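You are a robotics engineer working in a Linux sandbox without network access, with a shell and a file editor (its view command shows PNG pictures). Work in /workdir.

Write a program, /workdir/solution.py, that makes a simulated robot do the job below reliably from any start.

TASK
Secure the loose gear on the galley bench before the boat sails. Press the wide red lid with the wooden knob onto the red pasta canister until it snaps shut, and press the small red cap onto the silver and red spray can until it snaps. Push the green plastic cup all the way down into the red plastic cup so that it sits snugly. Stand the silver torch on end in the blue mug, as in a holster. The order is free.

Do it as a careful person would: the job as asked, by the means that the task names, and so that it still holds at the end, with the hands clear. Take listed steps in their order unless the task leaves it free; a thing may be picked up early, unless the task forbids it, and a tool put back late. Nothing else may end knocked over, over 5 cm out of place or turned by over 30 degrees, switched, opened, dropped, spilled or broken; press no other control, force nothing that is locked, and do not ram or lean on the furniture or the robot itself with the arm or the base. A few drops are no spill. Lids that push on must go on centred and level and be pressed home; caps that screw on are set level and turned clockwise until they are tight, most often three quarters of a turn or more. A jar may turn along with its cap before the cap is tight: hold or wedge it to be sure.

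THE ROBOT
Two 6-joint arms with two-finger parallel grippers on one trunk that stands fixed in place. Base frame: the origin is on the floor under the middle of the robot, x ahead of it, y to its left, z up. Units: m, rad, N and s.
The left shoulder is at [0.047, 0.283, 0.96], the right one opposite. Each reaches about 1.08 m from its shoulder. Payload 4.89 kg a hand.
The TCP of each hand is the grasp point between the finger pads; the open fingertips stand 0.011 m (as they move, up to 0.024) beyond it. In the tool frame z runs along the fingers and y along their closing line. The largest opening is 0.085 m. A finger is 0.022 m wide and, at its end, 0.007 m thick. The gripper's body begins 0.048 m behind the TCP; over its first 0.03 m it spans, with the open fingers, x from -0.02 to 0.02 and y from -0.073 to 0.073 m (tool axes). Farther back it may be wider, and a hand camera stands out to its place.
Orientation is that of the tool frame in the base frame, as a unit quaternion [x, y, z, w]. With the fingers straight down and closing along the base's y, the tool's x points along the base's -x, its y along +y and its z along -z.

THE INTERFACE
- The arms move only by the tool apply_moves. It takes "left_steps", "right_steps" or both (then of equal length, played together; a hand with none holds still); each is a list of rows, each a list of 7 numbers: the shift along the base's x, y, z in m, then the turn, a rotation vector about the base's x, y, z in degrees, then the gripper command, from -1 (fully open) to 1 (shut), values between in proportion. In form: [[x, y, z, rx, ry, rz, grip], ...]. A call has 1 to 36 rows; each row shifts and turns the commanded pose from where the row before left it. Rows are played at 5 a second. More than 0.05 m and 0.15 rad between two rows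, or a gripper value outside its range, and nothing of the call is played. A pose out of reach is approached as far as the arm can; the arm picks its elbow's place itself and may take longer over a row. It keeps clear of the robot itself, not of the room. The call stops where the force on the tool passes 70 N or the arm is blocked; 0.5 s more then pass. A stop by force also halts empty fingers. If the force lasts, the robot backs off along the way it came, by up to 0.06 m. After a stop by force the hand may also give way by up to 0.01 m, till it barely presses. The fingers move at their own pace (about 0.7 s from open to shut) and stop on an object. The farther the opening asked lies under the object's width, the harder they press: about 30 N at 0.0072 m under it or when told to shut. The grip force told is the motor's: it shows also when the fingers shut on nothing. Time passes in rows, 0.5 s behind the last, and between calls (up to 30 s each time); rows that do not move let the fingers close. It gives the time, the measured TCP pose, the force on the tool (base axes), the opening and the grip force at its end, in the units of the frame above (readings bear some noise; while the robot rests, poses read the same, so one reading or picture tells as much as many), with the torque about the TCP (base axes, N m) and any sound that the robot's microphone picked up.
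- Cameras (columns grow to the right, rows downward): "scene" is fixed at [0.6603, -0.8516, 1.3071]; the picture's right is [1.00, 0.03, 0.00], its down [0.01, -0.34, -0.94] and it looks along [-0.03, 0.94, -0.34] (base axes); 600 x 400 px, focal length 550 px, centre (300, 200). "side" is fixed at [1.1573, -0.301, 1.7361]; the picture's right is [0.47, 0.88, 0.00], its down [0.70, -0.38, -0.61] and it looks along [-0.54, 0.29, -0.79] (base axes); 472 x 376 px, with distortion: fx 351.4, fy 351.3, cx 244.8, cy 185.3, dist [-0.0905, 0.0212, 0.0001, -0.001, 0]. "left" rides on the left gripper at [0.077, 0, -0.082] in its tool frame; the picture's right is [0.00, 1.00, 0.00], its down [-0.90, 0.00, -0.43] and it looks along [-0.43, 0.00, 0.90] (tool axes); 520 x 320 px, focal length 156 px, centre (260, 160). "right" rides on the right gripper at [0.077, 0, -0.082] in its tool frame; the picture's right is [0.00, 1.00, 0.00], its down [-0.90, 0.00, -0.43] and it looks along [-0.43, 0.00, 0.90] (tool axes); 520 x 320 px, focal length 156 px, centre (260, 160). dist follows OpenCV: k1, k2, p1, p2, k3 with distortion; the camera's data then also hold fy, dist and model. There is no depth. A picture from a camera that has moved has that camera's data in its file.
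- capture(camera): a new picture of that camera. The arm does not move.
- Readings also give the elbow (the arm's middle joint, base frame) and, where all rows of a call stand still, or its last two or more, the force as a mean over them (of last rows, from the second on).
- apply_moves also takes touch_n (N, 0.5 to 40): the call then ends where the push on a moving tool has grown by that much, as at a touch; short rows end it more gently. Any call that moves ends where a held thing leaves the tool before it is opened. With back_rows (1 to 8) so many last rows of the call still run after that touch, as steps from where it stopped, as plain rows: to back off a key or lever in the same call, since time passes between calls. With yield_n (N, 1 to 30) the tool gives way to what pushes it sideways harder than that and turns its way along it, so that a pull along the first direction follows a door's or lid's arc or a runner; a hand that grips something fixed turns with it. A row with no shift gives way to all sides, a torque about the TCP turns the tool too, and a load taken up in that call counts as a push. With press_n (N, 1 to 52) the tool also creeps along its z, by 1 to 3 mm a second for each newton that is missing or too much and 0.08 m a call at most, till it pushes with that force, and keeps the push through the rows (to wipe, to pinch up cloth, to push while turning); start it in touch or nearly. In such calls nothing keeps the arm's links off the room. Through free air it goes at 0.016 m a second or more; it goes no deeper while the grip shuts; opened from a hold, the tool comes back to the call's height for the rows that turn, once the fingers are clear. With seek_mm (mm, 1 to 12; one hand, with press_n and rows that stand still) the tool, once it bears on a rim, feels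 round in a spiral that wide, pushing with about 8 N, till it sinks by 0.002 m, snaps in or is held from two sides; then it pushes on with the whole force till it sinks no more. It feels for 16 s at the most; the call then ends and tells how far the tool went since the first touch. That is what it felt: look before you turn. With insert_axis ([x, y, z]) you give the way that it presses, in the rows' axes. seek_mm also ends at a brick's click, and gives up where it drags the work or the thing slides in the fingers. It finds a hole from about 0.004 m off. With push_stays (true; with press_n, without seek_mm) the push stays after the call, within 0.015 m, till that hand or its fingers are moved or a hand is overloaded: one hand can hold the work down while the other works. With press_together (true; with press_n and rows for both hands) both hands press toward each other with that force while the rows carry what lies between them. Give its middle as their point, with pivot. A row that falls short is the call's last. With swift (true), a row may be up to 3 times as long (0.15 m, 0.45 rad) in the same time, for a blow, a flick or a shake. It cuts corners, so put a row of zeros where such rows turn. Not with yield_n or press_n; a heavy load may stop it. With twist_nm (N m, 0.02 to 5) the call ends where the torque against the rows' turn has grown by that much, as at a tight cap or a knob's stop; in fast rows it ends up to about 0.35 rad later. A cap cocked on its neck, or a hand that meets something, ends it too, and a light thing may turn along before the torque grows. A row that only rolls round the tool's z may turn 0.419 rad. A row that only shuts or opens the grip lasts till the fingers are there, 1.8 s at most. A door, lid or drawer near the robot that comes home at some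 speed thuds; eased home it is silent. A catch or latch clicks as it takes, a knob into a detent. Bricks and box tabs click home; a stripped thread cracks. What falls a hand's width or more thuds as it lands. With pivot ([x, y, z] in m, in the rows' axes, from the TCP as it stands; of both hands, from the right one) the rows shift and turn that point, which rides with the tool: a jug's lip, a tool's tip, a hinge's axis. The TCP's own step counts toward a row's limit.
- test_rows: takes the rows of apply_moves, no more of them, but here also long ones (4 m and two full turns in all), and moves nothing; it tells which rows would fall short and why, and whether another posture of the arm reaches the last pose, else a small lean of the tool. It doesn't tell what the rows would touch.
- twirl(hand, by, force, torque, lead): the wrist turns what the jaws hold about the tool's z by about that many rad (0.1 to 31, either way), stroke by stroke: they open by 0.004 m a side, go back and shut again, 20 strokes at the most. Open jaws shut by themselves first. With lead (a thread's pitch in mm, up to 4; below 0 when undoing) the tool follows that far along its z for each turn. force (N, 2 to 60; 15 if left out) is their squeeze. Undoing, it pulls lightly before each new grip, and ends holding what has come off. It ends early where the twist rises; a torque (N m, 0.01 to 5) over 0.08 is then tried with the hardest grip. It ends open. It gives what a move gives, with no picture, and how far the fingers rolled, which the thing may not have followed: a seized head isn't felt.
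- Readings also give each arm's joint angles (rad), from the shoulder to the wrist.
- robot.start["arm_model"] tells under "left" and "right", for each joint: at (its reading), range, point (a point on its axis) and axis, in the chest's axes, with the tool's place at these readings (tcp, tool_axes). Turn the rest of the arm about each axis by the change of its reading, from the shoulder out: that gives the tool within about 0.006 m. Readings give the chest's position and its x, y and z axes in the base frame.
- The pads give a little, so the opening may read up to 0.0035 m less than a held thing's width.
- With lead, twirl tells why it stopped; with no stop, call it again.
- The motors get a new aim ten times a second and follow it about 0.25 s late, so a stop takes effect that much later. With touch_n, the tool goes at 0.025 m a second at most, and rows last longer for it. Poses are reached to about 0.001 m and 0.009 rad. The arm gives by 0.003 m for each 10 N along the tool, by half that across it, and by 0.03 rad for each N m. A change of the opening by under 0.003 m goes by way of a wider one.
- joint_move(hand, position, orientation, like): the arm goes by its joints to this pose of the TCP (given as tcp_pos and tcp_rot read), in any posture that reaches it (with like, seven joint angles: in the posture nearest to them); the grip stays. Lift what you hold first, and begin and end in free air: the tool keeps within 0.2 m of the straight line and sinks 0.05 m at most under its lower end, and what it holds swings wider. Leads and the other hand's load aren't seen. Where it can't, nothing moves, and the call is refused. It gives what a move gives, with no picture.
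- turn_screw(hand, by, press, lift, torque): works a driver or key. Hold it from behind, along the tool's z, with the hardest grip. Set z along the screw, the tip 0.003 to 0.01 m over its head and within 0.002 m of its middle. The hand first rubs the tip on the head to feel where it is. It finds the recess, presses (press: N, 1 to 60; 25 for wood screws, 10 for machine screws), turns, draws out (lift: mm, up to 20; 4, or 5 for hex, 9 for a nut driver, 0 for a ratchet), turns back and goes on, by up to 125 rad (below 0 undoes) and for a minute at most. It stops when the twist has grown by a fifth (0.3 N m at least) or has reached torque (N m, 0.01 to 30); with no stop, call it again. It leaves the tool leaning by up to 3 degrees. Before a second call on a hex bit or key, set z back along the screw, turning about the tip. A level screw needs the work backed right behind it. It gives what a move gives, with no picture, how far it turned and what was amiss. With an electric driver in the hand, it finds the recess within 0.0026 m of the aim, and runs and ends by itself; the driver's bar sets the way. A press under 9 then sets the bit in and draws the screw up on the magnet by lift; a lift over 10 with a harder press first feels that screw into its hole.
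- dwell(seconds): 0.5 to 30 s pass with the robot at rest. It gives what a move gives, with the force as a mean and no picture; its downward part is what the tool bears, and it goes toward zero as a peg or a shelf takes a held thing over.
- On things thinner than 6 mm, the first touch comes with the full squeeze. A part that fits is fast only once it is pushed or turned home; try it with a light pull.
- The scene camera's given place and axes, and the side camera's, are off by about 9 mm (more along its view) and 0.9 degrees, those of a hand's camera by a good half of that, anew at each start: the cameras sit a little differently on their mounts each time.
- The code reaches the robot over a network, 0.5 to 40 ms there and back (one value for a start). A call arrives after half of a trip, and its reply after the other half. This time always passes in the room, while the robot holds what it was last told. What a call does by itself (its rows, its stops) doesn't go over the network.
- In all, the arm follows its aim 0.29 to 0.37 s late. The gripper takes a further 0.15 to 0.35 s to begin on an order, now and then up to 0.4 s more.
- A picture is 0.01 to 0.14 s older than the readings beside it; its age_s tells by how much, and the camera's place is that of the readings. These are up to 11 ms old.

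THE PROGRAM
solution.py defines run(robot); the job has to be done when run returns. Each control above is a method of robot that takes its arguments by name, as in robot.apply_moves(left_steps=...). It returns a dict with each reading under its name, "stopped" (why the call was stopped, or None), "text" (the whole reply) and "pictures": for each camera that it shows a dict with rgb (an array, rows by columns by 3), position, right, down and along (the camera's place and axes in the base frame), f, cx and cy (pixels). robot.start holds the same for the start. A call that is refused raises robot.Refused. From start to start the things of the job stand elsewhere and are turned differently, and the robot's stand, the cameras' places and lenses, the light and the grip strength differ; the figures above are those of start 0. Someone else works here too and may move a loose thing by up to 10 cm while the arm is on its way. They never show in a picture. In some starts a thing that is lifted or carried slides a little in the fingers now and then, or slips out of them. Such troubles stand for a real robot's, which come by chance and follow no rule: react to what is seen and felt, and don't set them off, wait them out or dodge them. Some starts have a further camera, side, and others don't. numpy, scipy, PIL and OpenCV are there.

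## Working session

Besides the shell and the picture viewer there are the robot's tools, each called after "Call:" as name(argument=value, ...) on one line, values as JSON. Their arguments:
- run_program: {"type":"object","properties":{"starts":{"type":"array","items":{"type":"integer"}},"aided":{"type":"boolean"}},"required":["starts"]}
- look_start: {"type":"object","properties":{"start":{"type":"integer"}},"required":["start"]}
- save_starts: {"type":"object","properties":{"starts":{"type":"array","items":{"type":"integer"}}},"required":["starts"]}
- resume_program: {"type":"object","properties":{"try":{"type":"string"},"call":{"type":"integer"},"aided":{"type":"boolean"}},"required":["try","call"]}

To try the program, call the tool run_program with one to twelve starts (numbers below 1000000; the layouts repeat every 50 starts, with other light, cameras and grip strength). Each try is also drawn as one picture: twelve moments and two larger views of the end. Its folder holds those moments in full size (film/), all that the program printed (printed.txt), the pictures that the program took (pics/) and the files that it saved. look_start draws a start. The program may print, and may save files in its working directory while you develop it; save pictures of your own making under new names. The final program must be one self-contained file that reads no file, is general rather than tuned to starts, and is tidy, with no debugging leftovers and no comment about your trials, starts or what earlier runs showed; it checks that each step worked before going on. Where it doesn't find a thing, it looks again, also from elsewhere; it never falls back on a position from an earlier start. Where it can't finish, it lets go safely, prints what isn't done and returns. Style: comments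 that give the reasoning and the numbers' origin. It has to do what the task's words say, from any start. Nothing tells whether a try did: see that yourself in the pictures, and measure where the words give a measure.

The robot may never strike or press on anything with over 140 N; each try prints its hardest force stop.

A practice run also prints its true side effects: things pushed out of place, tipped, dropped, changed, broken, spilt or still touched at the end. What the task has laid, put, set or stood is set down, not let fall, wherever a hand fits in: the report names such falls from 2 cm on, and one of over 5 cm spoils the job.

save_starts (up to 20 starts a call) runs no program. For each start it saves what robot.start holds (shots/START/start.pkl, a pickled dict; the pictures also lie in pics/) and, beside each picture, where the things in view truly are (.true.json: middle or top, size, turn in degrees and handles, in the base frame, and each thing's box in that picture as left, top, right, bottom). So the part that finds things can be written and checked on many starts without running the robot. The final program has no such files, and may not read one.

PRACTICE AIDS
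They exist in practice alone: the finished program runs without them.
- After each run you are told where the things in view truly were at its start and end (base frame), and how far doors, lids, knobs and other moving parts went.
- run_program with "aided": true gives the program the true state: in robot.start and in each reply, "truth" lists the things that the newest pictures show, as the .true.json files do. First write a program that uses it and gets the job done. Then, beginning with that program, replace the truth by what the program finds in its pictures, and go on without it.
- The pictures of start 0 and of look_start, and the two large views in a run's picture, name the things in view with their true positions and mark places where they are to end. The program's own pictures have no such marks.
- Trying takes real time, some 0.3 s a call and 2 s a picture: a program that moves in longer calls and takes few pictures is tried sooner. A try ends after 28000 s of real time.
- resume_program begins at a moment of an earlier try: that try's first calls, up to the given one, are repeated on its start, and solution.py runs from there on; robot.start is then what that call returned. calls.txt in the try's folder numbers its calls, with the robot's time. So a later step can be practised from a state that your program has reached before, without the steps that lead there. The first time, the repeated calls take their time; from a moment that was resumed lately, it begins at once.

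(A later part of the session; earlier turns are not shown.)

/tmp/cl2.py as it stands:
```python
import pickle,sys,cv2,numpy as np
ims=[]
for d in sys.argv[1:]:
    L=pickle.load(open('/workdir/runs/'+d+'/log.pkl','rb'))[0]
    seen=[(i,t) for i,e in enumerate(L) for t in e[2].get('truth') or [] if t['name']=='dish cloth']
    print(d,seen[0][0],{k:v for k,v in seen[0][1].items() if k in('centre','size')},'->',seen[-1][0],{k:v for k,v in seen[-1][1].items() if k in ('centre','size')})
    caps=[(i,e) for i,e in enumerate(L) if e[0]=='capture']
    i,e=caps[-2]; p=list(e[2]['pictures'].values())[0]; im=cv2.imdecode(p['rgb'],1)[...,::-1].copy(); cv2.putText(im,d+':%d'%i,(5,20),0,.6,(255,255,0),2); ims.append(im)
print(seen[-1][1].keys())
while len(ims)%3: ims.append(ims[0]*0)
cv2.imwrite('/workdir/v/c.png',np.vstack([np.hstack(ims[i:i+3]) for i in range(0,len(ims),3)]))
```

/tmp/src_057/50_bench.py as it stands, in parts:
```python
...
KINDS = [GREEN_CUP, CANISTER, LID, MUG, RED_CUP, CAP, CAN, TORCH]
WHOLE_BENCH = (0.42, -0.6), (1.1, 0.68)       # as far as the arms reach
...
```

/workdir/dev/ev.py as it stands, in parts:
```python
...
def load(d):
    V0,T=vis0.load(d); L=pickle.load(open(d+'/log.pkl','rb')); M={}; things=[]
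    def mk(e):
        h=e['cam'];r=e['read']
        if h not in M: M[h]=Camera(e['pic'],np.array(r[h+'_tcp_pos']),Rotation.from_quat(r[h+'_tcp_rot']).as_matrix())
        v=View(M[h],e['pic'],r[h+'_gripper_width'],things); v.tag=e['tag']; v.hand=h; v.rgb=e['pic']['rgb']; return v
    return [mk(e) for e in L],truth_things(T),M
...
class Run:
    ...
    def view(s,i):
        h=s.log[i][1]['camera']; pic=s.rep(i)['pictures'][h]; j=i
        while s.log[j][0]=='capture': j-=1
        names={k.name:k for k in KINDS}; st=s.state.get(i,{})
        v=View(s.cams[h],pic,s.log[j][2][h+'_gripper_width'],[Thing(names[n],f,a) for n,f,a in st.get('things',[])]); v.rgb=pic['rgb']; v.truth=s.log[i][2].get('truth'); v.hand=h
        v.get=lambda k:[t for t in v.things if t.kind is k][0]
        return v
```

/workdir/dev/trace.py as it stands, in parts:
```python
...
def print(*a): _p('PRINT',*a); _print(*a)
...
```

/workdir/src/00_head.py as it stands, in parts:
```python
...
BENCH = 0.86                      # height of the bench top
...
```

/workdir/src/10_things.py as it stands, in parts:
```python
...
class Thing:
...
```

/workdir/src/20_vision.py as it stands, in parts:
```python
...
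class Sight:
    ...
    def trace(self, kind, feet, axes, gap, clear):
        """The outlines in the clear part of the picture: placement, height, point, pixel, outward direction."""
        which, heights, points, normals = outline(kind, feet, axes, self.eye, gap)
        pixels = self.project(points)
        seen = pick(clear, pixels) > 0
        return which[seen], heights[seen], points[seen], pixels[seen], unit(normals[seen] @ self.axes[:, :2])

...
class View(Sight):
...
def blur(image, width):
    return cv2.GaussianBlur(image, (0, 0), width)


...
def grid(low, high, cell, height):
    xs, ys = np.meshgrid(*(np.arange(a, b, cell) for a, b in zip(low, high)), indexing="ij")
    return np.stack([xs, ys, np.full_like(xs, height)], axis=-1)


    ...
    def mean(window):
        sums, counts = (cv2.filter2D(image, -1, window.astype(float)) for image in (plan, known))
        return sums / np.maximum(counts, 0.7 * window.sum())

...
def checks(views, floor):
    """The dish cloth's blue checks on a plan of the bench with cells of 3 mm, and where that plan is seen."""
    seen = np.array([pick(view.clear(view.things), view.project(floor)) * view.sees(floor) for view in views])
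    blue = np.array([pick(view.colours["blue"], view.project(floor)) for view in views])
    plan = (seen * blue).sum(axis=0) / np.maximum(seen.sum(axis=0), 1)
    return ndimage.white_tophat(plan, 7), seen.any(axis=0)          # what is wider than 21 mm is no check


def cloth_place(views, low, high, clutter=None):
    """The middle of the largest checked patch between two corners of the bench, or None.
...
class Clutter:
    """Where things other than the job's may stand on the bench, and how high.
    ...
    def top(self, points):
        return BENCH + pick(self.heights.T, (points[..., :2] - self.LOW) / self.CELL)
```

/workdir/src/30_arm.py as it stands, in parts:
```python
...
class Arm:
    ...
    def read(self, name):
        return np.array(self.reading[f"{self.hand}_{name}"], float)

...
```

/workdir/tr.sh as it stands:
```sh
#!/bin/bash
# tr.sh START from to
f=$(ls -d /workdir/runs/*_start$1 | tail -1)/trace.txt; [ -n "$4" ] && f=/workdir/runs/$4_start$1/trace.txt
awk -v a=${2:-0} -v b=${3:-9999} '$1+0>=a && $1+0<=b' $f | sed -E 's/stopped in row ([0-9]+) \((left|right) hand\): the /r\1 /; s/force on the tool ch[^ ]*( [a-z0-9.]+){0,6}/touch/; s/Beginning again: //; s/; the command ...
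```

```bash
cd /workdir; for s in 222 237 242 249; do echo == $s; ./tr.sh $s 0 999 073 | grep -E "WALL|PEEL|peeled|LAY|laid|low_over|cloth_place|TIDY|PRINT|FREE|heap" | cut -c1-220; done; cat show.py; python3 show.py 073_start200:267,073_start200:285,073_start200:303,073_start212:195,073_start212:213,073_start212:211
```

```text
== 222
 22 56.5 cloth_place [831.6 188 ] true []
115 239.3 PRINT the dish cloth has caught on the green cup.
118 243.6 WALL left [823.4 238.1 918 ] [30 0]
128 265.2 PEEL 0.11 -0.02 foot [576.1 288 1291.2] cloth [568 287 1222]
139 325.6 peeled False [524.7 95.3 1566.3] w [0.0053, 0.085] f 0.1
140 325.6 PEEL 0.09 -0.01 foot [576.1 288 1291.2] cloth [564 274 1224]
148 366.2 peeled True [523.8 94.6 1500.9] w [0.0053, 0.0037] f 7.8
149 368.9 LAY w 0.0037 tcp [523.8 94.6 1500.9] cloth [564 274 1224]
149 368.9 low_over right [831.6 188 860 ] [831.6 188 900 ] [40 30]
155 386.4 laid True right [831 187.8 1051.2] [39.8 29.9]
197 477.6 cloth_place [832.3 187.3] true [827 194 873]
197 477.6 TIDY True
== 237
 22 56.6 cloth_place [833.2 187.2] true []
117 250.6 PRINT the dish cloth has caught on the green cup.
120 254.8 WALL left [776.9 259.1 918 ] [20 0]
131 277.4 PEEL 0.11 -0.02 foot [577.2 286.7 1292.7] cloth [554 285 1199]
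139 319.3 peeled True [526 93.2 1511.3] w [0.005, 0.0033] f 12.5
140 322.0 LAY w 0.0033 tcp [526 93.2 1511.3] cloth [554 285 1199]
140 322.0 low_over right [740 190 860] [740 190 900] [50 15]
146 339.2 laid True right [739.8 188.7 1051.3] [50.2 14.7]
189 427.9 cloth_place [723.5 233.6] true [738 225 878]
189 427.9 low_over left [723.5 233.6 860 ] [723.5 233.6 900 ] [270 0]
195 444.1 LAY w 0.0047 tcp [722.5 232.2 938.7] cloth [738 225 878]
195 444.1 low_over left [833.2 187.2 860 ] [833.2 187.2 900 ] [230 -30]
201 458.5 laid True left [833.6 188.1 1120.4] [-130 -30.1]
207 471.2 cloth_place False true [844 193 876]
228 526.6 cloth_place False true []
228 526.6 TIDY False
228 526.6 PRINT Not done: put the dish cloth, which came up with the green cup, back in its place.
== 242
 22 57.2 cloth_place [884.7 237.9] true []
112 230.1 PRINT the dish cloth has caught on the green cup.
115 234.3 WALL left [817.7 236.4 918 ] [130 0]
127 265.5 PEEL 0.11 -0.02 foot [574.4 285.9 1294.6] cloth [558 301 1206]
138 327.6 peeled False [522.1 93.1 1565.4] w [0.0055, 0.085] f 0.0
139 327.6 PEEL 0.09 -0.01 foot [575.5 283.3 1290.4] cloth [553 271 1208]
147 368.3 peeled True [522.7 90.4 1506.1] w [0.0055, 0.004] f 5.5
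148 371.0 LAY w 0.004 tcp [522.7 90.4 1506.1] cloth [553 271 1208]
148 371.0 low_over right [780 -330 860] [780 -330 900] [80 0]
154 396.7 laid True right [781 -330.2 1122.1] [80.1 0.1]
213 523.3 cloth_place [761.8 -293 ] true [764 -320 881]
213 523.3 low_over right [761.8 -293 860 ] [761.8 -293 900 ] [90 15]
219 541.5 LAY w 0.0036 tcp [761.4 -293 940.3] cloth [764 -320 881]
219 541.5 low_over right [780 -330 860] [780 -330 900] [80 0]
225 553.0 laid True right [780.6 -330.5 1119.2] [80.2 0 ]
249 614.4 cloth_place [777.6 -350 ] true [770 -351 881]
249 614.4 low_over right [777.6 -350 860 ] [777.6 -350 900 ] [80 0]
255 630.7 LAY w 0.0044 tcp [777.5 -349.9 939.9] cloth [770 -351 881]
255 630.7 low_over right [780 -330 860] [780 -330 900] [80 0]
261 642.1 laid True right [777.1 -329.3 1118.5] [79.9 0 ]
285 704.9 cloth_place [778.6 -331.7] true [772 -330 876]
285 704.9 low_over right [778.6 -331.7 860 ] [778.6 -331.7 900 ] [80 0]
291 722.4 LAY w 0.005 tcp [777.9 -332.8 939.8] cloth [772 -330 876]
291 722.4 low_over right [780 -330 860] [780 -330 900] [80 0]
297 733.5 laid True right [781.9 -329.2 1117.7] [80 0.1]
321 796.1 cloth_place [786.9 -333.5] true [784 -329 876]
321 796.1 low_over right [786.9 -333.5 860 ] [786.9 -333.5 900 ] [80 7.5]
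327 814.0 LAY w 0.0051 tcp [786.6 -334.2 940.3] cloth [784 -329 876]
327 814.0 low_over right [780 -330 860] [780 -330 900] [80 0]
333 825.5 laid True right [779.5 -329.8 1119.9] [80.1 0 ]
357 888.0 cloth_place [792.5 -325.1] true [786 -331 877]
357 888.0 low_over right [792.5 -325.1 860 ] [792.5 -325.1 900 ] [70 7.5]
363 905.3 LAY w 0.0051 tcp [791.9 -325.8 938.3] cloth [786 -331 877]
363 905.3 low_over right [780 -330 860] [780 -330 900] [80 0]
369 916.7 laid True right [779.5 -329.7 1120.6] [80 0]
393 979.6 cloth_place [784.9 -329.5] true [782 -339 878]
393 979.6 low_over right [784.9 -329.5 860 ] [784.9 -329.5 900 ] [80 0]
399 1000.8 LAY w 0.0052 tcp [785.4 -329.6 938.5] cloth [782 -339 878]
399 1000.8 low_over right [780 -330 860] [780 -330 900] [80 0]
405 1011.9 laid True right [779.5 -329.9 1122.3] [79.8 0.2]
405 1011.9 TIDY False
405 1011.9 PRINT Not done: put the dish cloth, which came up with the green cup, back in its place.
== 249
 22 56.2 cloth_place [883.6 237.7] true []
120 240.1 PRINT the dish cloth has caught on the green cup.
123 244.2 WALL left [847.9 259.5 918 ] [50 0]
134 268.4 PEEL 0.11 -0.02 foot [574.3 286 1294 ] cloth [568 271 1220]
142 308.2 peeled True [522.3 91.2 1507.4] w [0.0053, 0.0032] f 40.1
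143 310.8 LAY w 0.0032 tcp [522.3 91.2 1507.4] cloth [568 271 1220]
143 310.8 low_over right [820 190 860] [820 190 900] [40 30]
149 329.0 laid True right [821 191.9 1061.7] [40 29.7]
193 421.4 cloth_place [840.4 181.8] true [847 194 876]
193 421.4 low_over left [840.4 181.8 860 ] [840.4 181.8 900 ] [270 0]
199 436.5 LAY w 0.007 tcp [842.5 181.8 936.8] cloth [847 194 876]
199 436.5 low_over left [883.6 237.7 860 ] [883.6 237.7 900 ] [0 7.5]
205 451.2 laid True left [882.2 235.2 1120.3] [-0.2 7.5]
211 460.1 cloth_place [864.9 244.1] true [874 240 875]
211 460.1 low_over left [864.9 244.1 860 ] [864.9 244.1 900 ] [330 7.5]
217 476.2 LAY w 0.0086 tcp [864.8 244.4 936.7] cloth [874 240 875]
217 476.2 low_over left [883.6 237.7 860 ] [883.6 237.7 900 ] [0 7.5]
223 487.9 laid True left [883.5 238.9 1121.6] [-0.1 7.6]
229 497.0 cloth_place False true [894 241 875]
250 551.6 cloth_place False true []
250 551.6 TIDY False
250 551.6 PRINT Not done: put the dish cloth, which came up with the green cup, back in its place.
exec(open('/workdir/dev/ev.py').read())
ims=[]
for a in sys.argv[1:]:
    d,calls=a.split(':'); R=Run(d)
    for c in calls.split(','):
        v=R.view(int(c)); im=draw(v,v.things,1.2); cv2.putText(im,d+':'+c,(5,20),0,.6,(255,255,0),2); ims.append(im)
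N=3 if len(ims)>4 else 2
while len(ims)%N and len(ims)>1: ims.append(ims[0]*0)
cv2.imwrite('/workdir/v/c.png',np.vstack([np.hstack(ims[i:i+N]) for i in range(0,len(ims),N)]))Traceback (most recent call last):
  File "/workdir/show.py", line 4, in <module>
    d,calls=a.split(':'); R=Run(d)
    ^^^^^^^
ValueError: too many values to unpack (expected 2)
```

View /workdir/v/c.png

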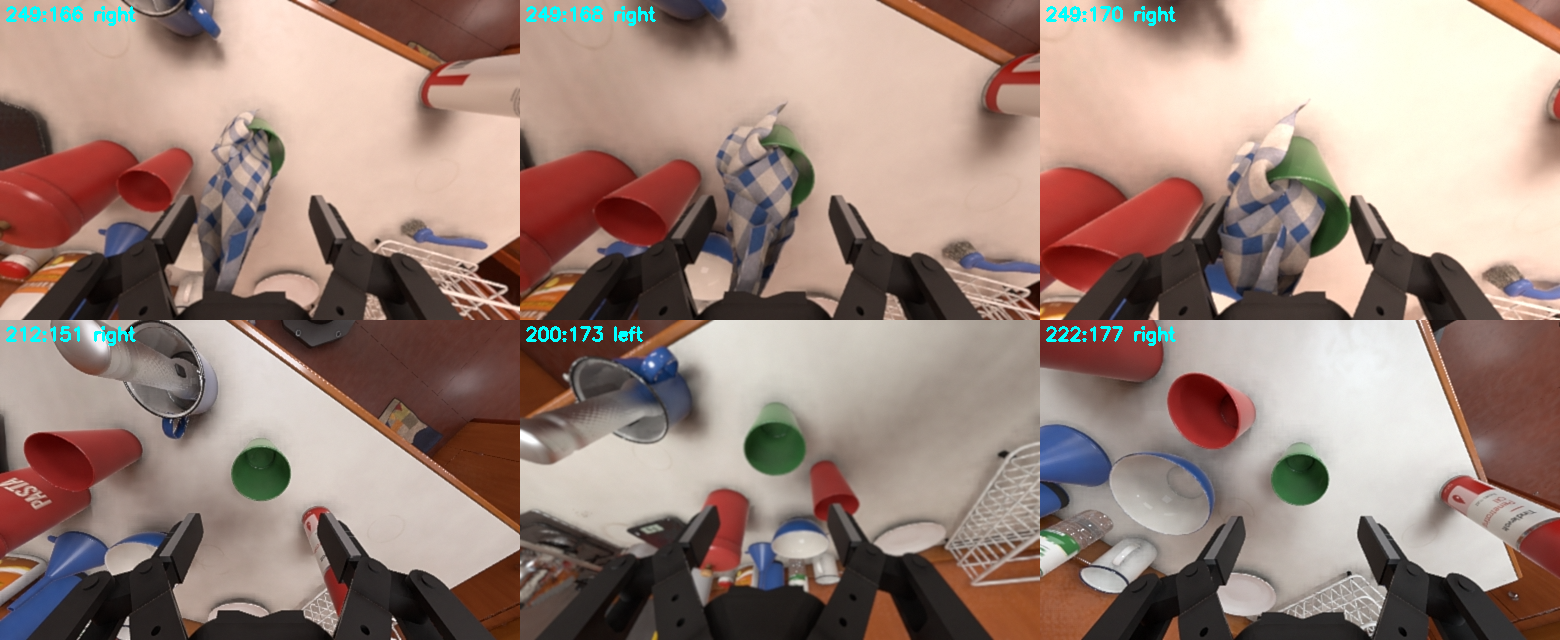

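```bash
cd /workdir; python3 show.py 073_start200:267,285,303 073_start212:195,213 073_start237:207 073_start249:229,227 073_start222:197; python3 /tmp/cl2.py 073_start200 073_start212 073_start222 073_start237 073_start242 073_start249 >/tmp/o.txt; cat /tmp/o.txt; python3 show.py 073_start200:267,285,303 073_start212:195,213 073_start237:207 073_start249:229,227 073_start222:197
```

```text
073_start200 4 {'centre': [0.94, 0.231, 0.862]} -> 311 {'centre': [0.964, 0.247, 0.875]}
073_start212 4 {'centre': [0.94, 0.232, 0.862]} -> 221 {'centre': [0.944, 0.267, 0.879]}
073_start222 0 {'centre': [0.84, 0.181, 0.862]} -> 199 {'centre': [0.827, 0.194, 0.873]}
073_start237 2 {'centre': [0.84, 0.181, 0.862]} -> 226 {'centre': [0.844, 0.193, 0.876]}
073_start242 4 {'centre': [0.89, 0.231, 0.862]} -> 407 {'centre': [0.782, -0.338, 0.88]}
073_start249 4 {'centre': [0.89, 0.231, 0.862]} -> 239 {'centre': [0.894, 0.241, 0.875]}
dict_keys(['name', 'centre', 'corners', 'top_z'])
```

View /workdir/v/c.png

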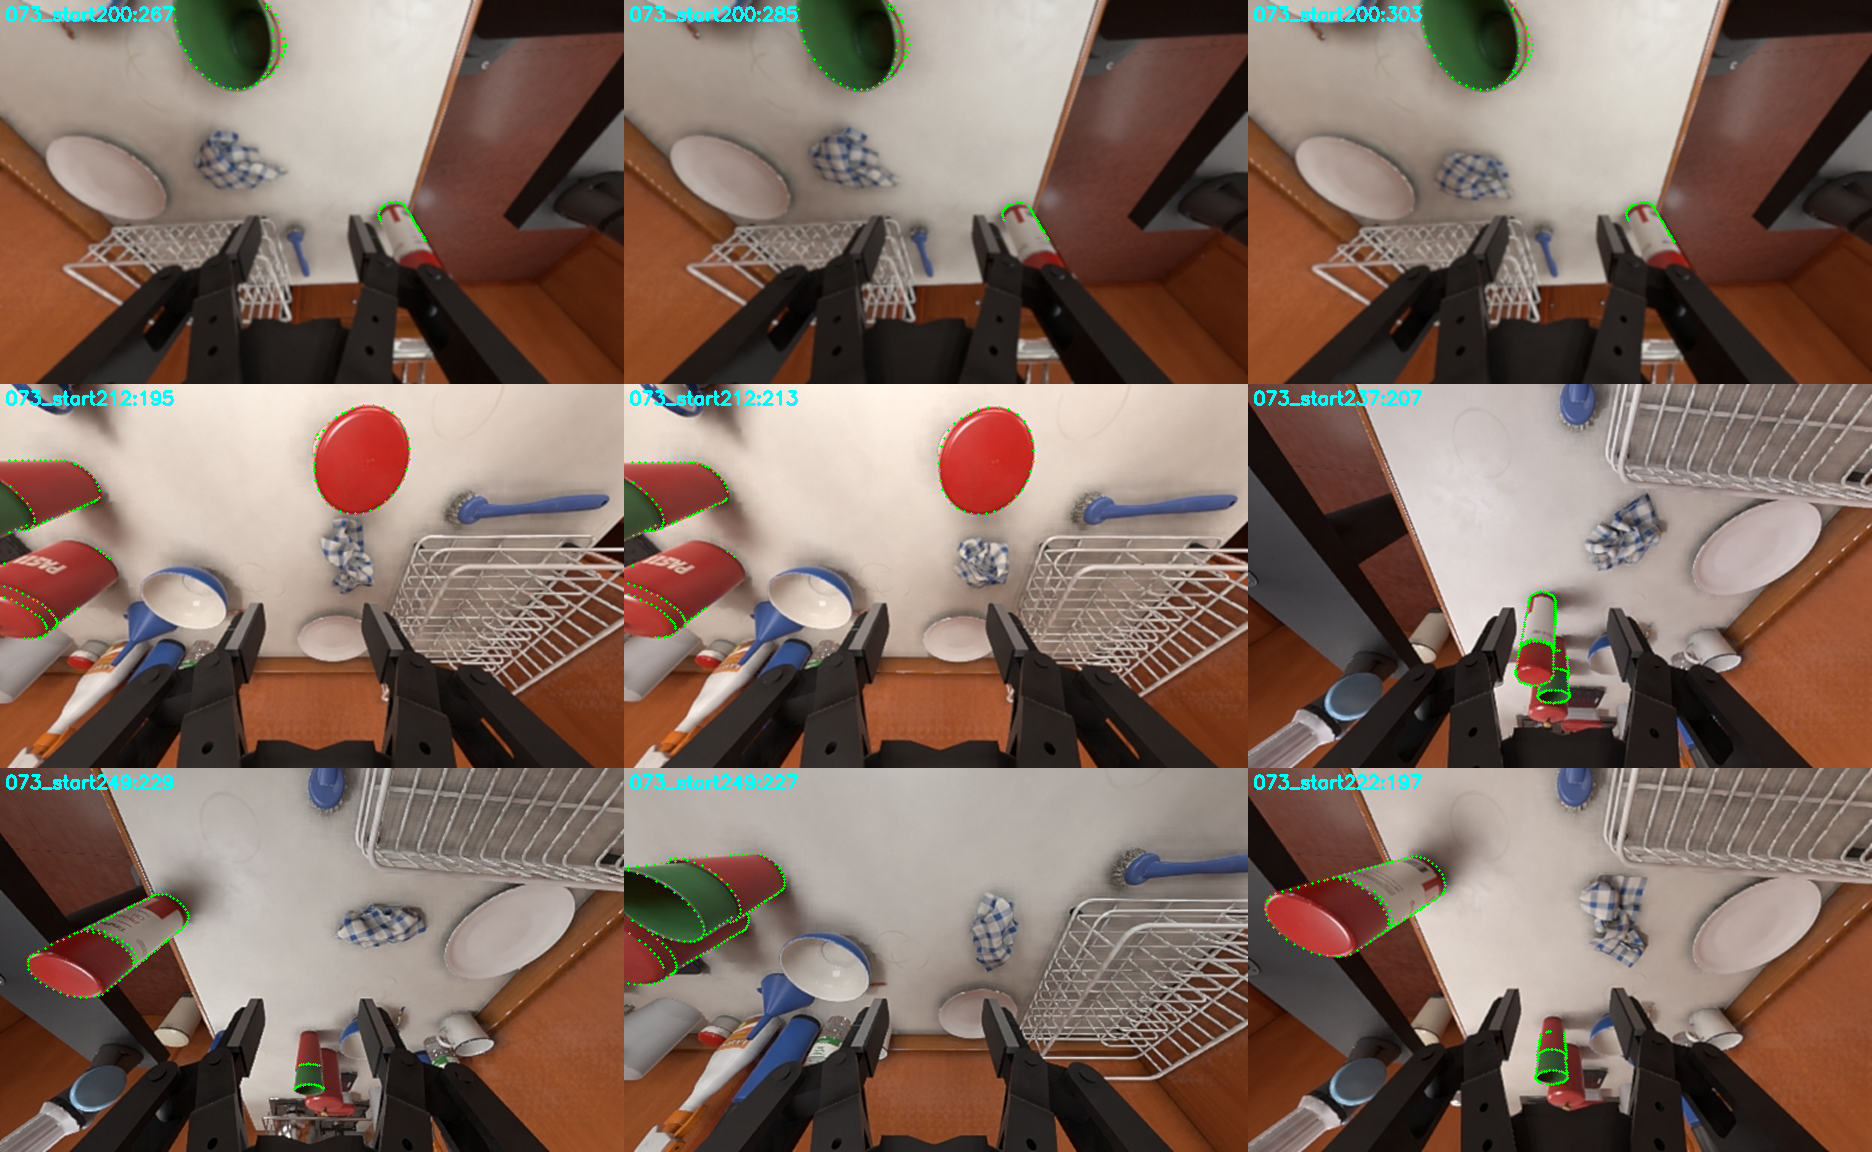

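```bash
cd /workdir; cat dev/ev.py; sed -n 1,135p src/20_vision.py; grep -h "cloth_place" runs/07[013]_*/trace.txt | wc -l
```

```text
import sys,glob,pickle,time,copy,warnings,numpy as np
exec(''.join(open(f).read() for f in sorted(glob.glob('/workdir/src/*.py'))))
np.set_printoptions(precision=2,suppress=True,linewidth=200)
sys.path.insert(0,'/workdir/dev'); import vis0
K=dict(green=GREEN_CUP,canister=CANISTER,lid=LID,mug=MUG,red=RED_CUP,cap=CAP,can=CAN,torch=TORCH)
def truth_things(T): return {k:laid(TORCH,p,p[2]+np.pi) if k=='torch' else Thing(K[k],np.append(p[:2],BENCH),UP) for k,p in T.items()}
def load(d):
    V0,T=vis0.load(d); L=pickle.load(open(d+'/log.pkl','rb')); M={}; things=[]
    def mk(e):
        h=e['cam'];r=e['read']
        if h not in M: M[h]=Camera(e['pic'],np.array(r[h+'_tcp_pos']),Rotation.from_quat(r[h+'_tcp_rot']).as_matrix())
        v=View(M[h],e['pic'],r[h+'_gripper_width'],things); v.tag=e['tag']; v.hand=h; v.rgb=e['pic']['rgb']; return v
    return [mk(e) for e in L],truth_things(T),M
def draw(v,things,sc=2,mask=False):
    im=v.rgb[:,:,::-1].copy()
    if mask: im[v.clear()==0,0]=150
    im=cv2.resize(im,None,fx=sc,fy=sc,interpolation=cv2.INTER_CUBIC)
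    for t in things:
        P,uv,out=v.shows(t)
        for u in uv[::2]: cv2.circle(im,tuple(np.round((u+.5)*sc-.5).astype(int)),1,(0,255,0),-1)
    return im
class Run:
    def __init__(s,d):
        d=sorted(glob.glob('/workdir/runs/'+d+'*'))[-1]; s.log=pickle.load(open(d+'/log.pkl','rb')); s.state={}
        if isinstance(s.log,tuple): s.log,s.state=s.log
        r=s.rep(0); s.cams={h:Camera(r['pictures'][h],np.array(r[h+'_tcp_pos']),Rotation.from_quat(r[h+'_tcp_rot']).as_matrix()) for h in HANDS}
        if s.state:
            for st in s.state.values(): s.cams[st['hand']].error=st['err'].copy()
    def rep(s,i):
        r=dict(s.log[i][2])
        if r.get('pictures'): r['pictures']={c:{**p,'rgb':cv2.imdecode(p['rgb'],1)} for c,p in r['pictures'].items()}
        return r
    def view(s,i):
        h=s.log[i][1]['camera']; pic=s.rep(i)['pictures'][h]; j=i
        while s.log[j][0]=='capture': j-=1
        names={k.name:k for k in KINDS}; st=s.state.get(i,{})
        v=View(s.cams[h],pic,s.log[j][2][h+'_gripper_width'],[Thing(names[n],f,a) for n,f,a in st.get('things',[])]); v.rgb=pic['rgb']; v.truth=s.log[i][2].get('truth'); v.hand=h
        v.get=lambda k:[t for t in v.things if t.kind is k][0]
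        return v
# ---------------------------------------------------------------- pictures

SIGHT = 0.55          # farther off, a hand camera has under 0.3 pixels to the mm


def finger_reach(opening):
    """How far the fingertips stand beyond the TCP: 0.011 m wide open, 0.024 m shut."""
    return 0.024 - 0.013 * (opening / FULL_OPENING) ** 2.5


def picture_pose(picture):
    return np.array(picture["position"], float), np.array([picture[k] for k in ("right", "down", "along")], float).T


class Camera:
    """A hand camera: its lens, its told place on the tool, and how far it truly sits from there."""

    def __init__(self, picture, tcp, tool):
        eye, axes = picture_pose(picture)
        self.place, self.axes = tool.T @ (eye - tcp), tool.T @ axes
        self.focal, self.shape = picture["f"], picture["rgb"].shape[:2]
        self.centre = np.array([picture["cx"], picture["cy"]]) - 0.5   # pixels count from their middles
        self.error = np.zeros(6)       # shift and rotation vector, in the camera's axes


class Sight:
    """What a hand camera would have before it at a pose of the tool, with these things about."""

    def __init__(self, camera, tcp, tool, opening, things):
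        self.camera, self.tcp, self.tool, self.opening, self.things = camera, tcp, tool, opening, things

    @property
    def eye(self):
        return self.tcp + self.tool @ (self.camera.place + self.camera.axes @ self.camera.error[:3])

    @property
    def axes(self):
        return self.tool @ self.camera.axes @ turn(self.camera.error[3:])

    def project(self, points):
        local = (points - self.eye) @ self.axes
        return self.camera.focal * local[..., :2] / np.maximum(local[..., 2:], 1e-3) + self.camera.centre

    def sees(self, points):
        """Whether the points are ahead of the camera and near enough to make things out."""
        rays = points - self.eye
        return (np.linalg.norm(rays, axis=-1) < SIGHT) & (unit(rays) @ self.axes[:, 2] > 0.35)

    def others(self, kind):
        return [thing for thing in self.things if thing.kind is not kind]

    def clear(self, things=()):
        """1 where the picture shows the room; 0 on the border, the own fingers and these things."""
        half, tip = self.opening / 2, finger_reach(self.opening)
        # Each part is the hull of rectangles (half width in x, y from, y to, z) in the tool frame.
        pad = [(0.012, half, half + 0.008, tip), (0.014, half, half + 0.016, tip - 0.038)]
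        links = [(0.019, half - 0.004, half + 0.022, tip - 0.038), (0.02, 0.006, 0.075, -0.085)]
        palm = [(0.021, 0.0, 0.03, -0.051), (0.038, 0.0, 0.038, -0.075)]
        hulls = [self.tcp + [(x, side * y, z) for w, *ys, z in part for x in (-w, w) for y in ys] @ self.tool.T
                 for part, side in product((pad, links, palm), (1, -1))]
        eye, ahead = self.eye, self.axes[:, 2]
        hulls += [outline(t.kind, t.foot[None], t.axis[None], eye, 0.01)[2] for t in things]
        clear = np.zeros(self.camera.shape, np.uint8)
        clear[1:-1, 1:-1] = 1
        for points in hulls:
            points = points[(points - eye) @ ahead > 0.01]
            if len(points):
                cv2.fillConvexPoly(clear, cv2.convexHull(self.project(points).astype(np.int32)), 0)
        return cv2.erode(clear, np.ones((5, 5), np.uint8))

    def trace(self, kind, feet, axes, gap, clear):
        """The outlines in the clear part of the picture: placement, height, point, pixel, outward direction."""
        which, heights, points, normals = outline(kind, feet, axes, self.eye, gap)
        pixels = self.project(points)
        seen = pick(clear, pixels) > 0
        return which[seen], heights[seen], points[seen], pixels[seen], unit(normals[seen] @ self.axes[:, :2])

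    def shows(self, thing):
        """The part of a thing's outline that nothing hides: points, pixels, outward directions."""
        _, _, points, pixels, out = self.trace(thing.kind, thing.foot[None], thing.axis[None], 0.003, self.clear())
        rays = points[:, None] + np.linspace(0.02, 0.9, 30)[:, None] * (self.eye - points)[:, None]
        free = self.sees(points)
        for other in self.others(thing.kind):
            free &= other.distance(rays).min(axis=1, initial=1.0) > 0.002
        return points[free], pixels[free], out[free]


class View(Sight):
    """A picture of a hand camera, with what the searches need of it."""

    def __init__(self, camera, picture, opening, things):
        eye, axes = picture_pose(picture)
        tool = axes @ camera.axes.T
        super().__init__(camera, eye - tool @ camera.place, tool, opening, things)

        # The bench is the bright, nearly grey part of any picture: it sets white.
        rgb = picture["rgb"].astype(np.float32)
        grey = rgb[(rgb.min(axis=2) > 0.7 * rgb.max(axis=2)) & (rgb.max(axis=2) > 90)]
        red, green, blue = cv2.split(rgb / (np.median(grey, axis=0) if len(grey) > 500 else 200.0))
        self.tones = cv2.merge([(red + green + blue) / 3, red - green, blue - green])
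        value = np.maximum(np.maximum(red, green), blue) + 0.05
        dx, dy = (cv2.Sobel(blur(self.tones, 0.6), -1, *order, scale=1 / 8) for order in ((1, 0), (0, 1)))
        steep = dot(dx, dx) + dot(dy, dy)
        # The way that edges run, as a doubled angle, so that crossing edges cancel in a blur.
        self.grain = cv2.merge([dot(dx, dx) - dot(dy, dy), 2 * dot(dx, dy)]) / (steep + 0.03 ** 2)[..., None]
        busy, greyish = ramp(np.sqrt(steep), 0.015, 0.045), ramp(np.abs(red - blue) / value, 0.4, 0.2)
        self.colours = {
            # Varnished wood is as far from grey as the red things, but has more green than blue.
            "red": ramp((red - green) / value, 0.15, 0.4) * ramp((blue - green) / value, -0.22, -0.1),
            "green": ramp((green - np.maximum(red, blue)) / value, 0.05, 0.2),
            "blue": ramp((blue - red) / value, 0.1, 0.3),
            # Bare metal is grey like the bench, but full of highlights.
            "silver": greyish * busy,
        }
        plain = (busy < 0.5) & (np.abs(self.tones[..., 1:]).max(axis=2) < 0.15) & (self.tones[..., 0] > 0.45)
        self.bare = cv2.erode(plain.astype(np.uint8), np.ones((5, 5), np.uint8))


def blur(image, width):
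    return cv2.GaussianBlur(image, (0, 0), width)


def pick(image, pixels):
    """The nearest pixels' values; beyond the picture, those of its border."""
    column = np.clip(pixels[..., 0] + 0.5, 0, image.shape[1] - 1).astype(int)
    row = np.clip(pixels[..., 1] + 0.5, 0, image.shape[0] - 1).astype(int)
    return image[row, column]


# ---------------------------------------------------------------- fitting outlines to edges

# How a thing may differ from its given pose: rows of (shift, rotation vector).
ON_BENCH = np.diag([0.05, 0.05, 0, 0, 0, 0.5])
LOOSE = np.diag([0.01, 0.01, 0.01, 0.15, 0.15, 0])
ON_MOUNT = np.array([0.005] * 3 + [0.008] * 3)          # a camera: about 5 mm and half a degree
92
```

```bash
cd /workdir; cat > /tmp/hp0.py <<'E'
exec(open('/workdir/dev/ev.py').read())
import re
cases=[]
for f in sorted(glob.glob('/workdir/runs/07[013]_*/trace.txt')):
    d=f.split('/')[-2]; lines=[l for l in open(f) if 'cloth_place' in l]
    if not lines: continue
    R=Run(d); n0=int(lines[0].split()[0])
    caps=[i for i,e in enumerate(R.log) if e[0]=='capture']
    sv=[R.view(i) for i in caps if i<=n0]
    st=R.state[[i for i in caps if i>n0][0]]; names={k.name:k for k in KINDS}
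    things=[Thing(names[n],a,b) for n,a,b in st['things']]
    for v in sv: v.things=things
    cl=Clutter(sv,things); home=cloth_place(sv,*WHOLE_BENCH); prev=n0
    t0=[t for e in R.log for t in e[2].get('truth') or [] if t['name']=='dish cloth'][0]
    print(d,home,t0)
    for l in lines[1:]:
        n=int(l.split()[0]); allround=n-prev<25 and n-prev>19 and 'False' in pl if prev!=n0 else False
        ids=[i for i in caps if prev<i<=n] if allround else [i for i in caps if i<=n][-2:]
        prev=n; pl=l
        try: vs=[R.view(i) for i in ids]
        except KeyError: continue
        tr=[t for v in vs for t in v.truth or [] if t['name']=='dish cloth']
        if tr: cases.append((d,n,vs,cl,home,np.array(tr[-1]['centre'])))
for c in cases:
    for v in c[2]: v.get=None; v.grain=v.bare=None; v.colours={'blue':v.colours['blue']}
pickle.dump(cases,open('/tmp/heaps.pkl','wb')); print(len(cases))
E
python3 /tmp/hp0.py 2>&1 | cut -c1-250; ls -la /tmp/heaps.pkl
```

```text
070_start207 [0.8303 0.187  0.86  ] {'name': 'dish cloth', 'centre': [0.84, 0.181, 0.862], 'corners': [[0.959, 0.067, 0.861], [0.959, 0.291, 0.861], [0.723, 0.3, 0.863], [0.723, 0.064, 0.861]], 'top_z': 0.881}
070_start224 [0.8285 0.188  0.86  ] {'name': 'dish cloth', 'centre': [0.84, 0.181, 0.862], 'corners': [[0.959, 0.068, 0.861], [0.959, 0.291, 0.861], [0.723, 0.3, 0.863], [0.722, 0.064, 0.861]], 'top_z': 0.882}
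070_start244 [0.883  0.2383 0.86  ] {'name': 'dish cloth', 'centre': [0.89, 0.231, 0.862], 'corners': [[1.009, 0.117, 0.861], [1.009, 0.34, 0.861], [0.774, 0.35, 0.863], [0.773, 0.114, 0.861]], 'top_z': 0.882}
071_start200 [0.9339 0.2387 0.86  ] {'name': 'dish cloth', 'centre': [0.94, 0.231, 0.862], 'corners': [[1.059, 0.118, 0.861], [1.058, 0.34, 0.861], [0.824, 0.35, 0.863], [0.823, 0.114, 0.861]], 'top_z': 0.881}
071_start207 [0.8303 0.187  0.86  ] {'name': 'dish cloth', 'centre': [0.84, 0.181, 0.862], 'corners': [[0.959, 0.067, 0.861], [0.959, 0.291, 0.861], [0.723, 0.3, 0.863], [0.723, 0.064, 0.861]], 'top_z': 0.881}
071_start212 [0.9336 0.2379 0.86  ] {'name': 'dish cloth', 'centre': [0.94, 0.232, 0.862], 'corners': [[1.059, 0.118, 0.861], [1.059, 0.34, 0.861], [0.824, 0.35, 0.863], [0.823, 0.115, 0.861]], 'top_z': 0.881}
071_start222 [0.8312 0.1883 0.86  ] {'name': 'dish cloth', 'centre': [0.84, 0.181, 0.862], 'corners': [[0.959, 0.067, 0.861], [0.959, 0.29, 0.861], [0.723, 0.3, 0.863], [0.722, 0.064, 0.861]], 'top_z': 0.882}
071_start237 [0.8332 0.1872 0.86  ] {'name': 'dish cloth', 'centre': [0.84, 0.181, 0.862], 'corners': [[0.959, 0.067, 0.861], [0.959, 0.29, 0.861], [0.724, 0.3, 0.863], [0.723, 0.064, 0.861]], 'top_z': 0.881}
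071_start242 [0.8853 0.2378 0.86  ] {'name': 'dish cloth', 'centre': [0.89, 0.231, 0.862], 'corners': [[1.009, 0.117, 0.861], [1.008, 0.34, 0.861], [0.774, 0.35, 0.863], [0.773, 0.114, 0.861]], 'top_z': 0.881}
071_start244 [0.8835 0.2383 0.86  ] {'name': 'dish cloth', 'centre': [0.89, 0.231, 0.862], 'corners': [[1.009, 0.117, 0.861], [1.009, 0.34, 0.861], [0.774, 0.35, 0.863], [0.773, 0.114, 0.861]], 'top_z': 0.882}
071_start249 [0.8834 0.2377 0.86  ] {'name': 'dish cloth', 'centre': [0.89, 0.231, 0.862], 'corners': [[1.009, 0.117, 0.861], [1.009, 0.34, 0.861], [0.774, 0.35, 0.863], [0.772, 0.114, 0.861]], 'top_z': 0.882}
073_start200 [0.9345 0.2386 0.86  ] {'name': 'dish cloth', 'centre': [0.94, 0.231, 0.862], 'corners': [[1.059, 0.118, 0.861], [1.058, 0.34, 0.861], [0.824, 0.35, 0.863], [0.823, 0.114, 0.861]], 'top_z': 0.881}
073_start212 [0.9335 0.2383 0.86  ] {'name': 'dish cloth', 'centre': [0.94, 0.232, 0.862], 'corners': [[1.059, 0.118, 0.861], [1.059, 0.34, 0.861], [0.824, 0.35, 0.863], [0.823, 0.115, 0.861]], 'top_z': 0.881}
073_start222 [0.8316 0.188  0.86  ] {'name': 'dish cloth', 'centre': [0.84, 0.181, 0.862], 'corners': [[0.959, 0.067, 0.861], [0.959, 0.29, 0.861], [0.723, 0.3, 0.863], [0.722, 0.064, 0.861]], 'top_z': 0.882}
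073_start237 [0.8332 0.1872 0.86  ] {'name': 'dish cloth', 'centre': [0.84, 0.181, 0.862], 'corners': [[0.959, 0.067, 0.861], [0.959, 0.29, 0.861], [0.724, 0.3, 0.863], [0.723, 0.064, 0.861]], 'top_z': 0.881}
073_start242 [0.8847 0.2379 0.86  ] {'name': 'dish cloth', 'centre': [0.89, 0.231, 0.862], 'corners': [[1.009, 0.117, 0.861], [1.008, 0.34, 0.861], [0.774, 0.35, 0.863], [0.773, 0.114, 0.861]], 'top_z': 0.881}
073_start249 [0.8836 0.2377 0.86  ] {'name': 'dish cloth', 'centre': [0.89, 0.231, 0.862], 'corners': [[1.009, 0.117, 0.861], [1.009, 0.34, 0.861], [0.774, 0.35, 0.863], [0.772, 0.114, 0.861]], 'top_z': 0.882}
49
-rw-r--r-- 1 agent agent 527717070 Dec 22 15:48 /tmp/heaps.pkl
```

```bash
cd /workdir; cat > /tmp/hp1.py <<'E'
exec(open('/workdir/dev/ev.py').read())
cases=pickle.load(open('/tmp/heaps.pkl','rb'))
def est(views,low,high,clutter,h,thr,power,minsize=250,dbg=None):
    floor=grid(low,high,0.003,BENCH+h)
    plan=blur(checks(views,floor)[0],4)
    lab,n=ndimage.label(plan>thr)
    best,bs=None,minsize
    for k in range(1,n+1):
        m=lab==k
        w=ndimage.distance_transform_edt(m)**power*m
        c=(w[...,None]*floor).sum(axis=(0,1))/w.sum()
        free=np.mean(clutter.top(floor[m])<BENCH+0.02)
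        s=m.sum()*free
        if dbg is not None and m.sum()>100: dbg.append((m.sum(),round(free,2),(c[:2]*1000).round()))
        if s>bs: best,bs=c,s
    return best
for h in (0.01,0.02,0.03):
  for thr in (0.03,0.05,0.08):
    for power in (0,1,2):
        E=[]
        for d,n,vs,cl,home,tr in cases:
            if len(vs)>2 or tr[2]<0.86 or tr[2]>0.9: continue
            c=est(vs,tr[:2]-0.22,tr[:2]+0.27,cl,h,thr,power)
            E.append((c-tr)[:2]*1000 if c is not None else [999,999])
        E=np.array(E); N=np.linalg.norm(E,axis=1); ok=N<60
        print(h,thr,power,'n',len(E),'bad',(~ok).sum(),'mean',E[ok].mean(0),'rms %.1f max %.1f'%(np.sqrt((N[ok]**2).mean()),N[ok].max()))
for d,n,vs,cl,home,tr in cases:
    dbg=[]; c=est(vs,*( (tr[:2]-0.22,tr[:2]+0.27) if len(vs)<3 else WHOLE_BENCH),cl,0.02,0.05,1,dbg=dbg)
    print(d,n,len(vs),tr*1000,c is not None and ((c-tr)[:2]*1000).round(),dbg)
E
python3 /tmp/hp1.py 2>&1 | sed 's/np.int64//g; s/np.float64//g; s/array//g' | cut -c1-220
```

```text
0.01 0.03 0 n 34 bad 0 mean [1.9568 0.3433] rms 13.0 max 44.1
0.01 0.03 1 n 34 bad 0 mean [1.9037 0.1021] rms 12.8 max 44.1
0.01 0.03 2 n 34 bad 0 mean [ 1.8537 -0.0288] rms 12.8 max 44.1
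0.01 0.05 0 n 34 bad 0 mean [1.6994 0.3608] rms 13.3 max 43.7
0.01 0.05 1 n 34 bad 0 mean [1.6087 0.1661] rms 13.2 max 43.7
0.01 0.05 2 n 34 bad 0 mean [1.5397 0.0712] rms 13.3 max 43.6
0.01 0.08 0 n 34 bad 0 mean [1.2641 0.098 ] rms 13.7 max 43.3
0.01 0.08 1 n 34 bad 0 mean [1.2391 0.0853] rms 14.1 max 43.3
0.01 0.08 2 n 34 bad 0 mean [1.2624 0.0541] rms 14.6 max 43.2
0.02 0.03 0 n 34 bad 0 mean [-2.1545  0.9454] rms 13.8 max 46.5
0.02 0.03 1 n 34 bad 0 mean [-2.2262  0.7565] rms 13.8 max 46.5
0.02 0.03 2 n 34 bad 0 mean [-2.2867  0.6626] rms 13.8 max 46.5
0.02 0.05 0 n 34 bad 0 mean [-2.3536  1.0134] rms 14.2 max 46.3
0.02 0.05 1 n 34 bad 0 mean [-2.4523  0.8551] rms 14.2 max 46.2
0.02 0.05 2 n 34 bad 0 mean [-2.5138  0.7772] rms 14.4 max 46.1
0.02 0.08 0 n 34 bad 0 mean [-2.7609  0.7135] rms 14.6 max 45.4
0.02 0.08 1 n 34 bad 0 mean [-2.9815  0.5977] rms 15.1 max 45.4
0.02 0.08 2 n 34 bad 0 mean [-3.1277  0.5065] rms 15.7 max 45.4
0.03 0.03 0 n 34 bad 0 mean [-6.4803  1.6079] rms 16.6 max 51.1
0.03 0.03 1 n 34 bad 0 mean [-6.5526  1.4571] rms 16.5 max 50.9
0.03 0.03 2 n 34 bad 0 mean [-6.6114  1.3758] rms 16.6 max 50.6
0.03 0.05 0 n 34 bad 0 mean [-6.5979  1.7493] rms 16.9 max 50.5
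0.03 0.05 1 n 34 bad 0 mean [-6.7472  1.6083] rms 17.0 max 50.3
0.03 0.05 2 n 34 bad 0 mean [-6.8365  1.5401] rms 17.2 max 50.1
0.03 0.08 0 n 34 bad 0 mean [-6.949   1.4335] rms 17.2 max 49.4
0.03 0.08 1 n 34 bad 0 mean [-7.2221  1.2865] rms 17.7 max 49.2
0.03 0.08 2 n 34 bad 0 mean [-7.4206  1.1723] rms 18.2 max 48.9
070_start207 308 2 [700. -30. 765.] False [((905), (0.13), ([871., -93.]))]
070_start207 329 10 [700. -30. 765.] [ 35. 474.] [((369), (1.0), ([ 454., -228.])), ((213), (1.0), ([725., 566.])), ((598), (0.77), ([735., 444.])), ((875), (0.09), ([ 872., -107.])), ((128), (1.0), ([ 995., -332.]))]
070_start207 345 2 [700. -30. 765.] False [((903), (0.13), ([871., -92.]))]
070_start207 366 10 [700. -30. 765.] [ 35. 474.] [((351), (1.0), ([ 446., -220.])), ((551), (0.78), ([735., 444.])), ((626), (0.13), ([ 861., -122.])), ((200), (0.0), ([936., -79.])), ((227), (0.0), ([1086., -275.]))]
070_start224 341 2 [849. 201. 874.] [-9. -6.] [((453), (0.43), ([737., 438.])), ((1580), (0.91), ([840., 195.]))]
070_start224 356 2 [840. 198. 873.] [-3. -6.] [((405), (0.44), ([737., 438.])), ((1506), (0.96), ([837., 192.]))]
070_start244 303 2 [843. 183. 877.] [-3. -7.] [((1954), (1.0), ([840., 176.])), ((444), (0.0), ([938., -18.]))]
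070_start244 318 2 [886. 236. 873.] [-5. -6.] [((270), (0.61), ([788., 487.])), ((1737), (0.96), ([881., 230.]))]
071_start207 215 2 [821. 227. 874.] [-10.  -2.] [((625), (0.83), ([735., 447.])), ((1791), (1.0), ([811., 225.]))]
071_start207 230 2 [833. 190. 875.] [-13.  -5.] [((335), (0.83), ([736., 435.])), ((1516), (1.0), ([820., 185.]))]
071_start237 455 2 [830. 204. 867.] [  4. -19.] [((428), (0.77), ([737., 444.])), ((2811), (0.71), ([834., 185.]))]
071_start242 188 2 [883. 249. 878.] [-6. 13.] [((354), (0.33), ([789., 493.])), ((1205), (0.54), ([877., 262.]))]
071_start242 205 2 [888. 255. 875.] [-6. 14.] [((434), (0.38), ([789., 494.])), ((1193), (0.5), ([882., 269.]))]
071_start242 222 2 [889. 255. 875.] [-6. 14.] [((438), (0.35), ([789., 492.])), ((1215), (0.5), ([883., 269.]))]
071_start242 239 2 [890. 257. 875.] [-6. 12.] [((363), (0.47), ([788., 502.])), ((1235), (0.48), ([884., 269.]))]
071_start242 256 2 [891. 257. 874.] [-5. 12.] [((382), (0.45), ([789., 500.])), ((1264), (0.47), ([886., 269.]))]
071_start244 222 2 [658. -91. 876.] [44. 13.] [((473), (1.0), ([702., -78.])), ((501), (0.01), ([909., -54.]))]
071_start244 243 10 [658. -91. 876.] [-4.  2.] [((216), (1.0), ([481., 491.])), ((211), (1.0), ([ 556., -119.])), ((1740), (1.0), ([654., -89.])), ((177), (0.81), ([775., 612.])), ((510), (0.68), ([789., 499.])), ((900),
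071_start244 259 2 [914. 238. 877.] [-6.  3.] [((330), (0.44), ([788., 485.])), ((1419), (0.92), ([908., 241.]))]
071_start244 274 2 [880. 234. 877.] [-7. -3.] [((240), (0.49), ([788., 487.])), ((1417), (1.0), ([873., 231.]))]
071_start249 350 2 [747. -60. 936.] [-14. -54.] [((1653), (1.0), ([ 733., -114.])), ((930), (0.0), ([922., -43.]))]
071_start249 371 10 [747. -60. 936.] [18. 20.] [((156), (1.0), ([490., 498.])), ((246), (1.0), ([ 583., -104.])), ((1733), (1.0), ([765., -40.])), ((153), (0.36), ([775., 622.])), ((493), (0.73), ([788., 497.])), ((982),
071_start249 387 2 [895. 218. 927.] [ 38. -14.] [((202), (0.31), ([791., 472.])), ((1877), (0.48), ([933., 204.]))]
071_start249 402 2 [884. 211. 923.] [ 35. -11.] [((1720), (0.58), ([919., 200.])), ((178), (0.04), ([963.,  -2.]))]
071_start249 418 2 [878. 207. 924.] [ 31. -18.] [((1825), (0.69), ([909., 189.])), ((226), (0.04), ([959.,  -5.]))]
071_start249 433 2 [742. 210. 924.] [-10. -19.] [((2209), (1.0), ([732., 191.])), ((157), (0.17), ([791., 468.])), ((167), (0.04), ([961.,  -3.]))]
073_start200 249 2 [821. 217. 878.] [ -7. -11.] [((1433), (1.0), ([814., 206.])), ((170), (0.0), ([842., 472.])), ((102), (0.0), ([1016.,    3.]))]
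073_start200 267 2 [938. 228. 872.] [-12.  -8.] [((259), (0.03), ([840., 477.])), ((1454), (0.83), ([926., 220.]))]
073_start200 285 2 [954. 220. 871.] [-16.  -8.] [((183), (0.02), ([839., 475.])), ((1412), (0.83), ([938., 212.]))]
073_start200 303 2 [964. 247. 875.] [-14.   1.] [((497), (0.05), ([839., 483.])), ((1457), (0.55), ([950., 248.]))]
073_start200 324 10 [964. 247. 875.] [-14.   2.] [((391), (1.0), ([490., 498.])), ((253), (1.0), ([588., -84.])), ((492), (0.02), ([840., 503.])), ((1574), (0.55), ([950., 249.])), ((1066), (0.0), ([981., -60.])), ((158)
073_start212 177 2 [857. 136. 876.] [-3. -8.] [((1551), (1.0), ([854., 128.])), ((705), (0.02), ([990., -27.]))]
073_start212 195 2 [944. 250. 877.] [-18.   2.] [((295), (0.04), ([837., 498.])), ((1441), (0.69), ([926., 252.]))]
073_start212 213 2 [944. 267. 879.] [-4.  1.] [((475), (0.04), ([837., 499.])), ((1222), (0.62), ([940., 268.]))]
073_start212 234 10 [944. 267. 879.] [-4. -2.] [((297), (1.0), ([501., 485.])), ((484), (1.0), ([ 719., -106.])), ((396), (0.03), ([838., 503.])), ((1303), (0.63), ([940., 265.])), ((961), (0.0), ([985., -60.]))]
073_start222 197 2 [827. 194. 873.] [  9. -11.] [((242), (0.93), ([737., 447.])), ((1934), (0.9), ([836., 183.]))]
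073_start237 189 2 [738. 225. 878.] [-14.   9.] [((1432), (1.0), ([724., 234.])), ((395), (0.78), ([737., 463.]))]
073_start237 207 2 [844. 193. 876.] [ 1. 13.] [((337), (0.47), ([738., 439.])), ((1350), (0.43), ([845., 206.]))]
073_start237 228 10 [844. 193. 876.] [-3.  8.] [((278), (1.0), ([ 518., -267.])), ((159), (1.0), ([727., 572.])), ((573), (0.6), ([738., 443.])), ((1392), (0.47), ([841., 201.])), ((873), (0.02), ([ 874., -113.])), ((197
073_start242 213 2 [ 764. -320.  881.] [-1. 11.] [((1942), (1.0), ([ 763., -309.])), ((591), (0.0), ([939., -97.]))]
073_start242 249 2 [ 770. -351.  881.] [8. 2.] [((1634), (1.0), ([ 778., -349.])), ((311), (1.0), ([ 747., -194.])), ((192), (0.0), ([942., -93.])), ((228), (0.0), ([1027., -270.]))]
073_start242 285 2 [ 772. -330.  876.] [4. 3.] [((1574), (1.0), ([ 776., -327.])), ((210), (1.0), ([ 743., -206.])), ((531), (0.0), ([923., -93.]))]
073_start242 321 2 [ 784. -329.  876.] [2. 1.] [((1667), (1.0), ([ 786., -328.])), ((238), (1.0), ([ 757., -200.])), ((340), (0.0), ([ 962., -106.]))]
073_start242 357 2 [ 786. -331.  877.] [6. 6.] [((264), (1.0), ([ 743., -197.])), ((1305), (1.0), ([ 792., -325.])), ((490), (0.0), ([924., -88.])), ((111), (0.0), ([1023., -265.])), ((190), (0.0), ([1048., -194.]))]
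073_start242 393 2 [ 782. -339.  878.] [3. 7.] [((1334), (1.0), ([ 785., -332.])), ((190), (1.0), ([ 752., -208.])), ((507), (0.0), ([931., -97.]))]
073_start249 193 2 [847. 194. 876.] [ -7. -14.] [((1638), (1.0), ([840., 180.])), ((312), (0.01), ([955., -15.]))]
073_start249 211 2 [874. 240. 875.] [8. 1.] [((353), (0.56), ([790., 484.])), ((1398), (0.73), ([882., 241.]))]
073_start249 229 2 [894. 241. 875.] [8. 3.] [((290), (0.67), ([789., 491.])), ((1336), (0.59), ([902., 244.]))]
073_start249 250 10 [894. 241. 875.] [6. 1.] [((290), (1.0), ([478., 493.])), ((376), (1.0), ([ 587., -104.])), ((171), (0.98), ([774., 625.])), ((492), (0.71), ([790., 495.])), ((1363), (0.61), ([900., 242.])), ((1098),
```

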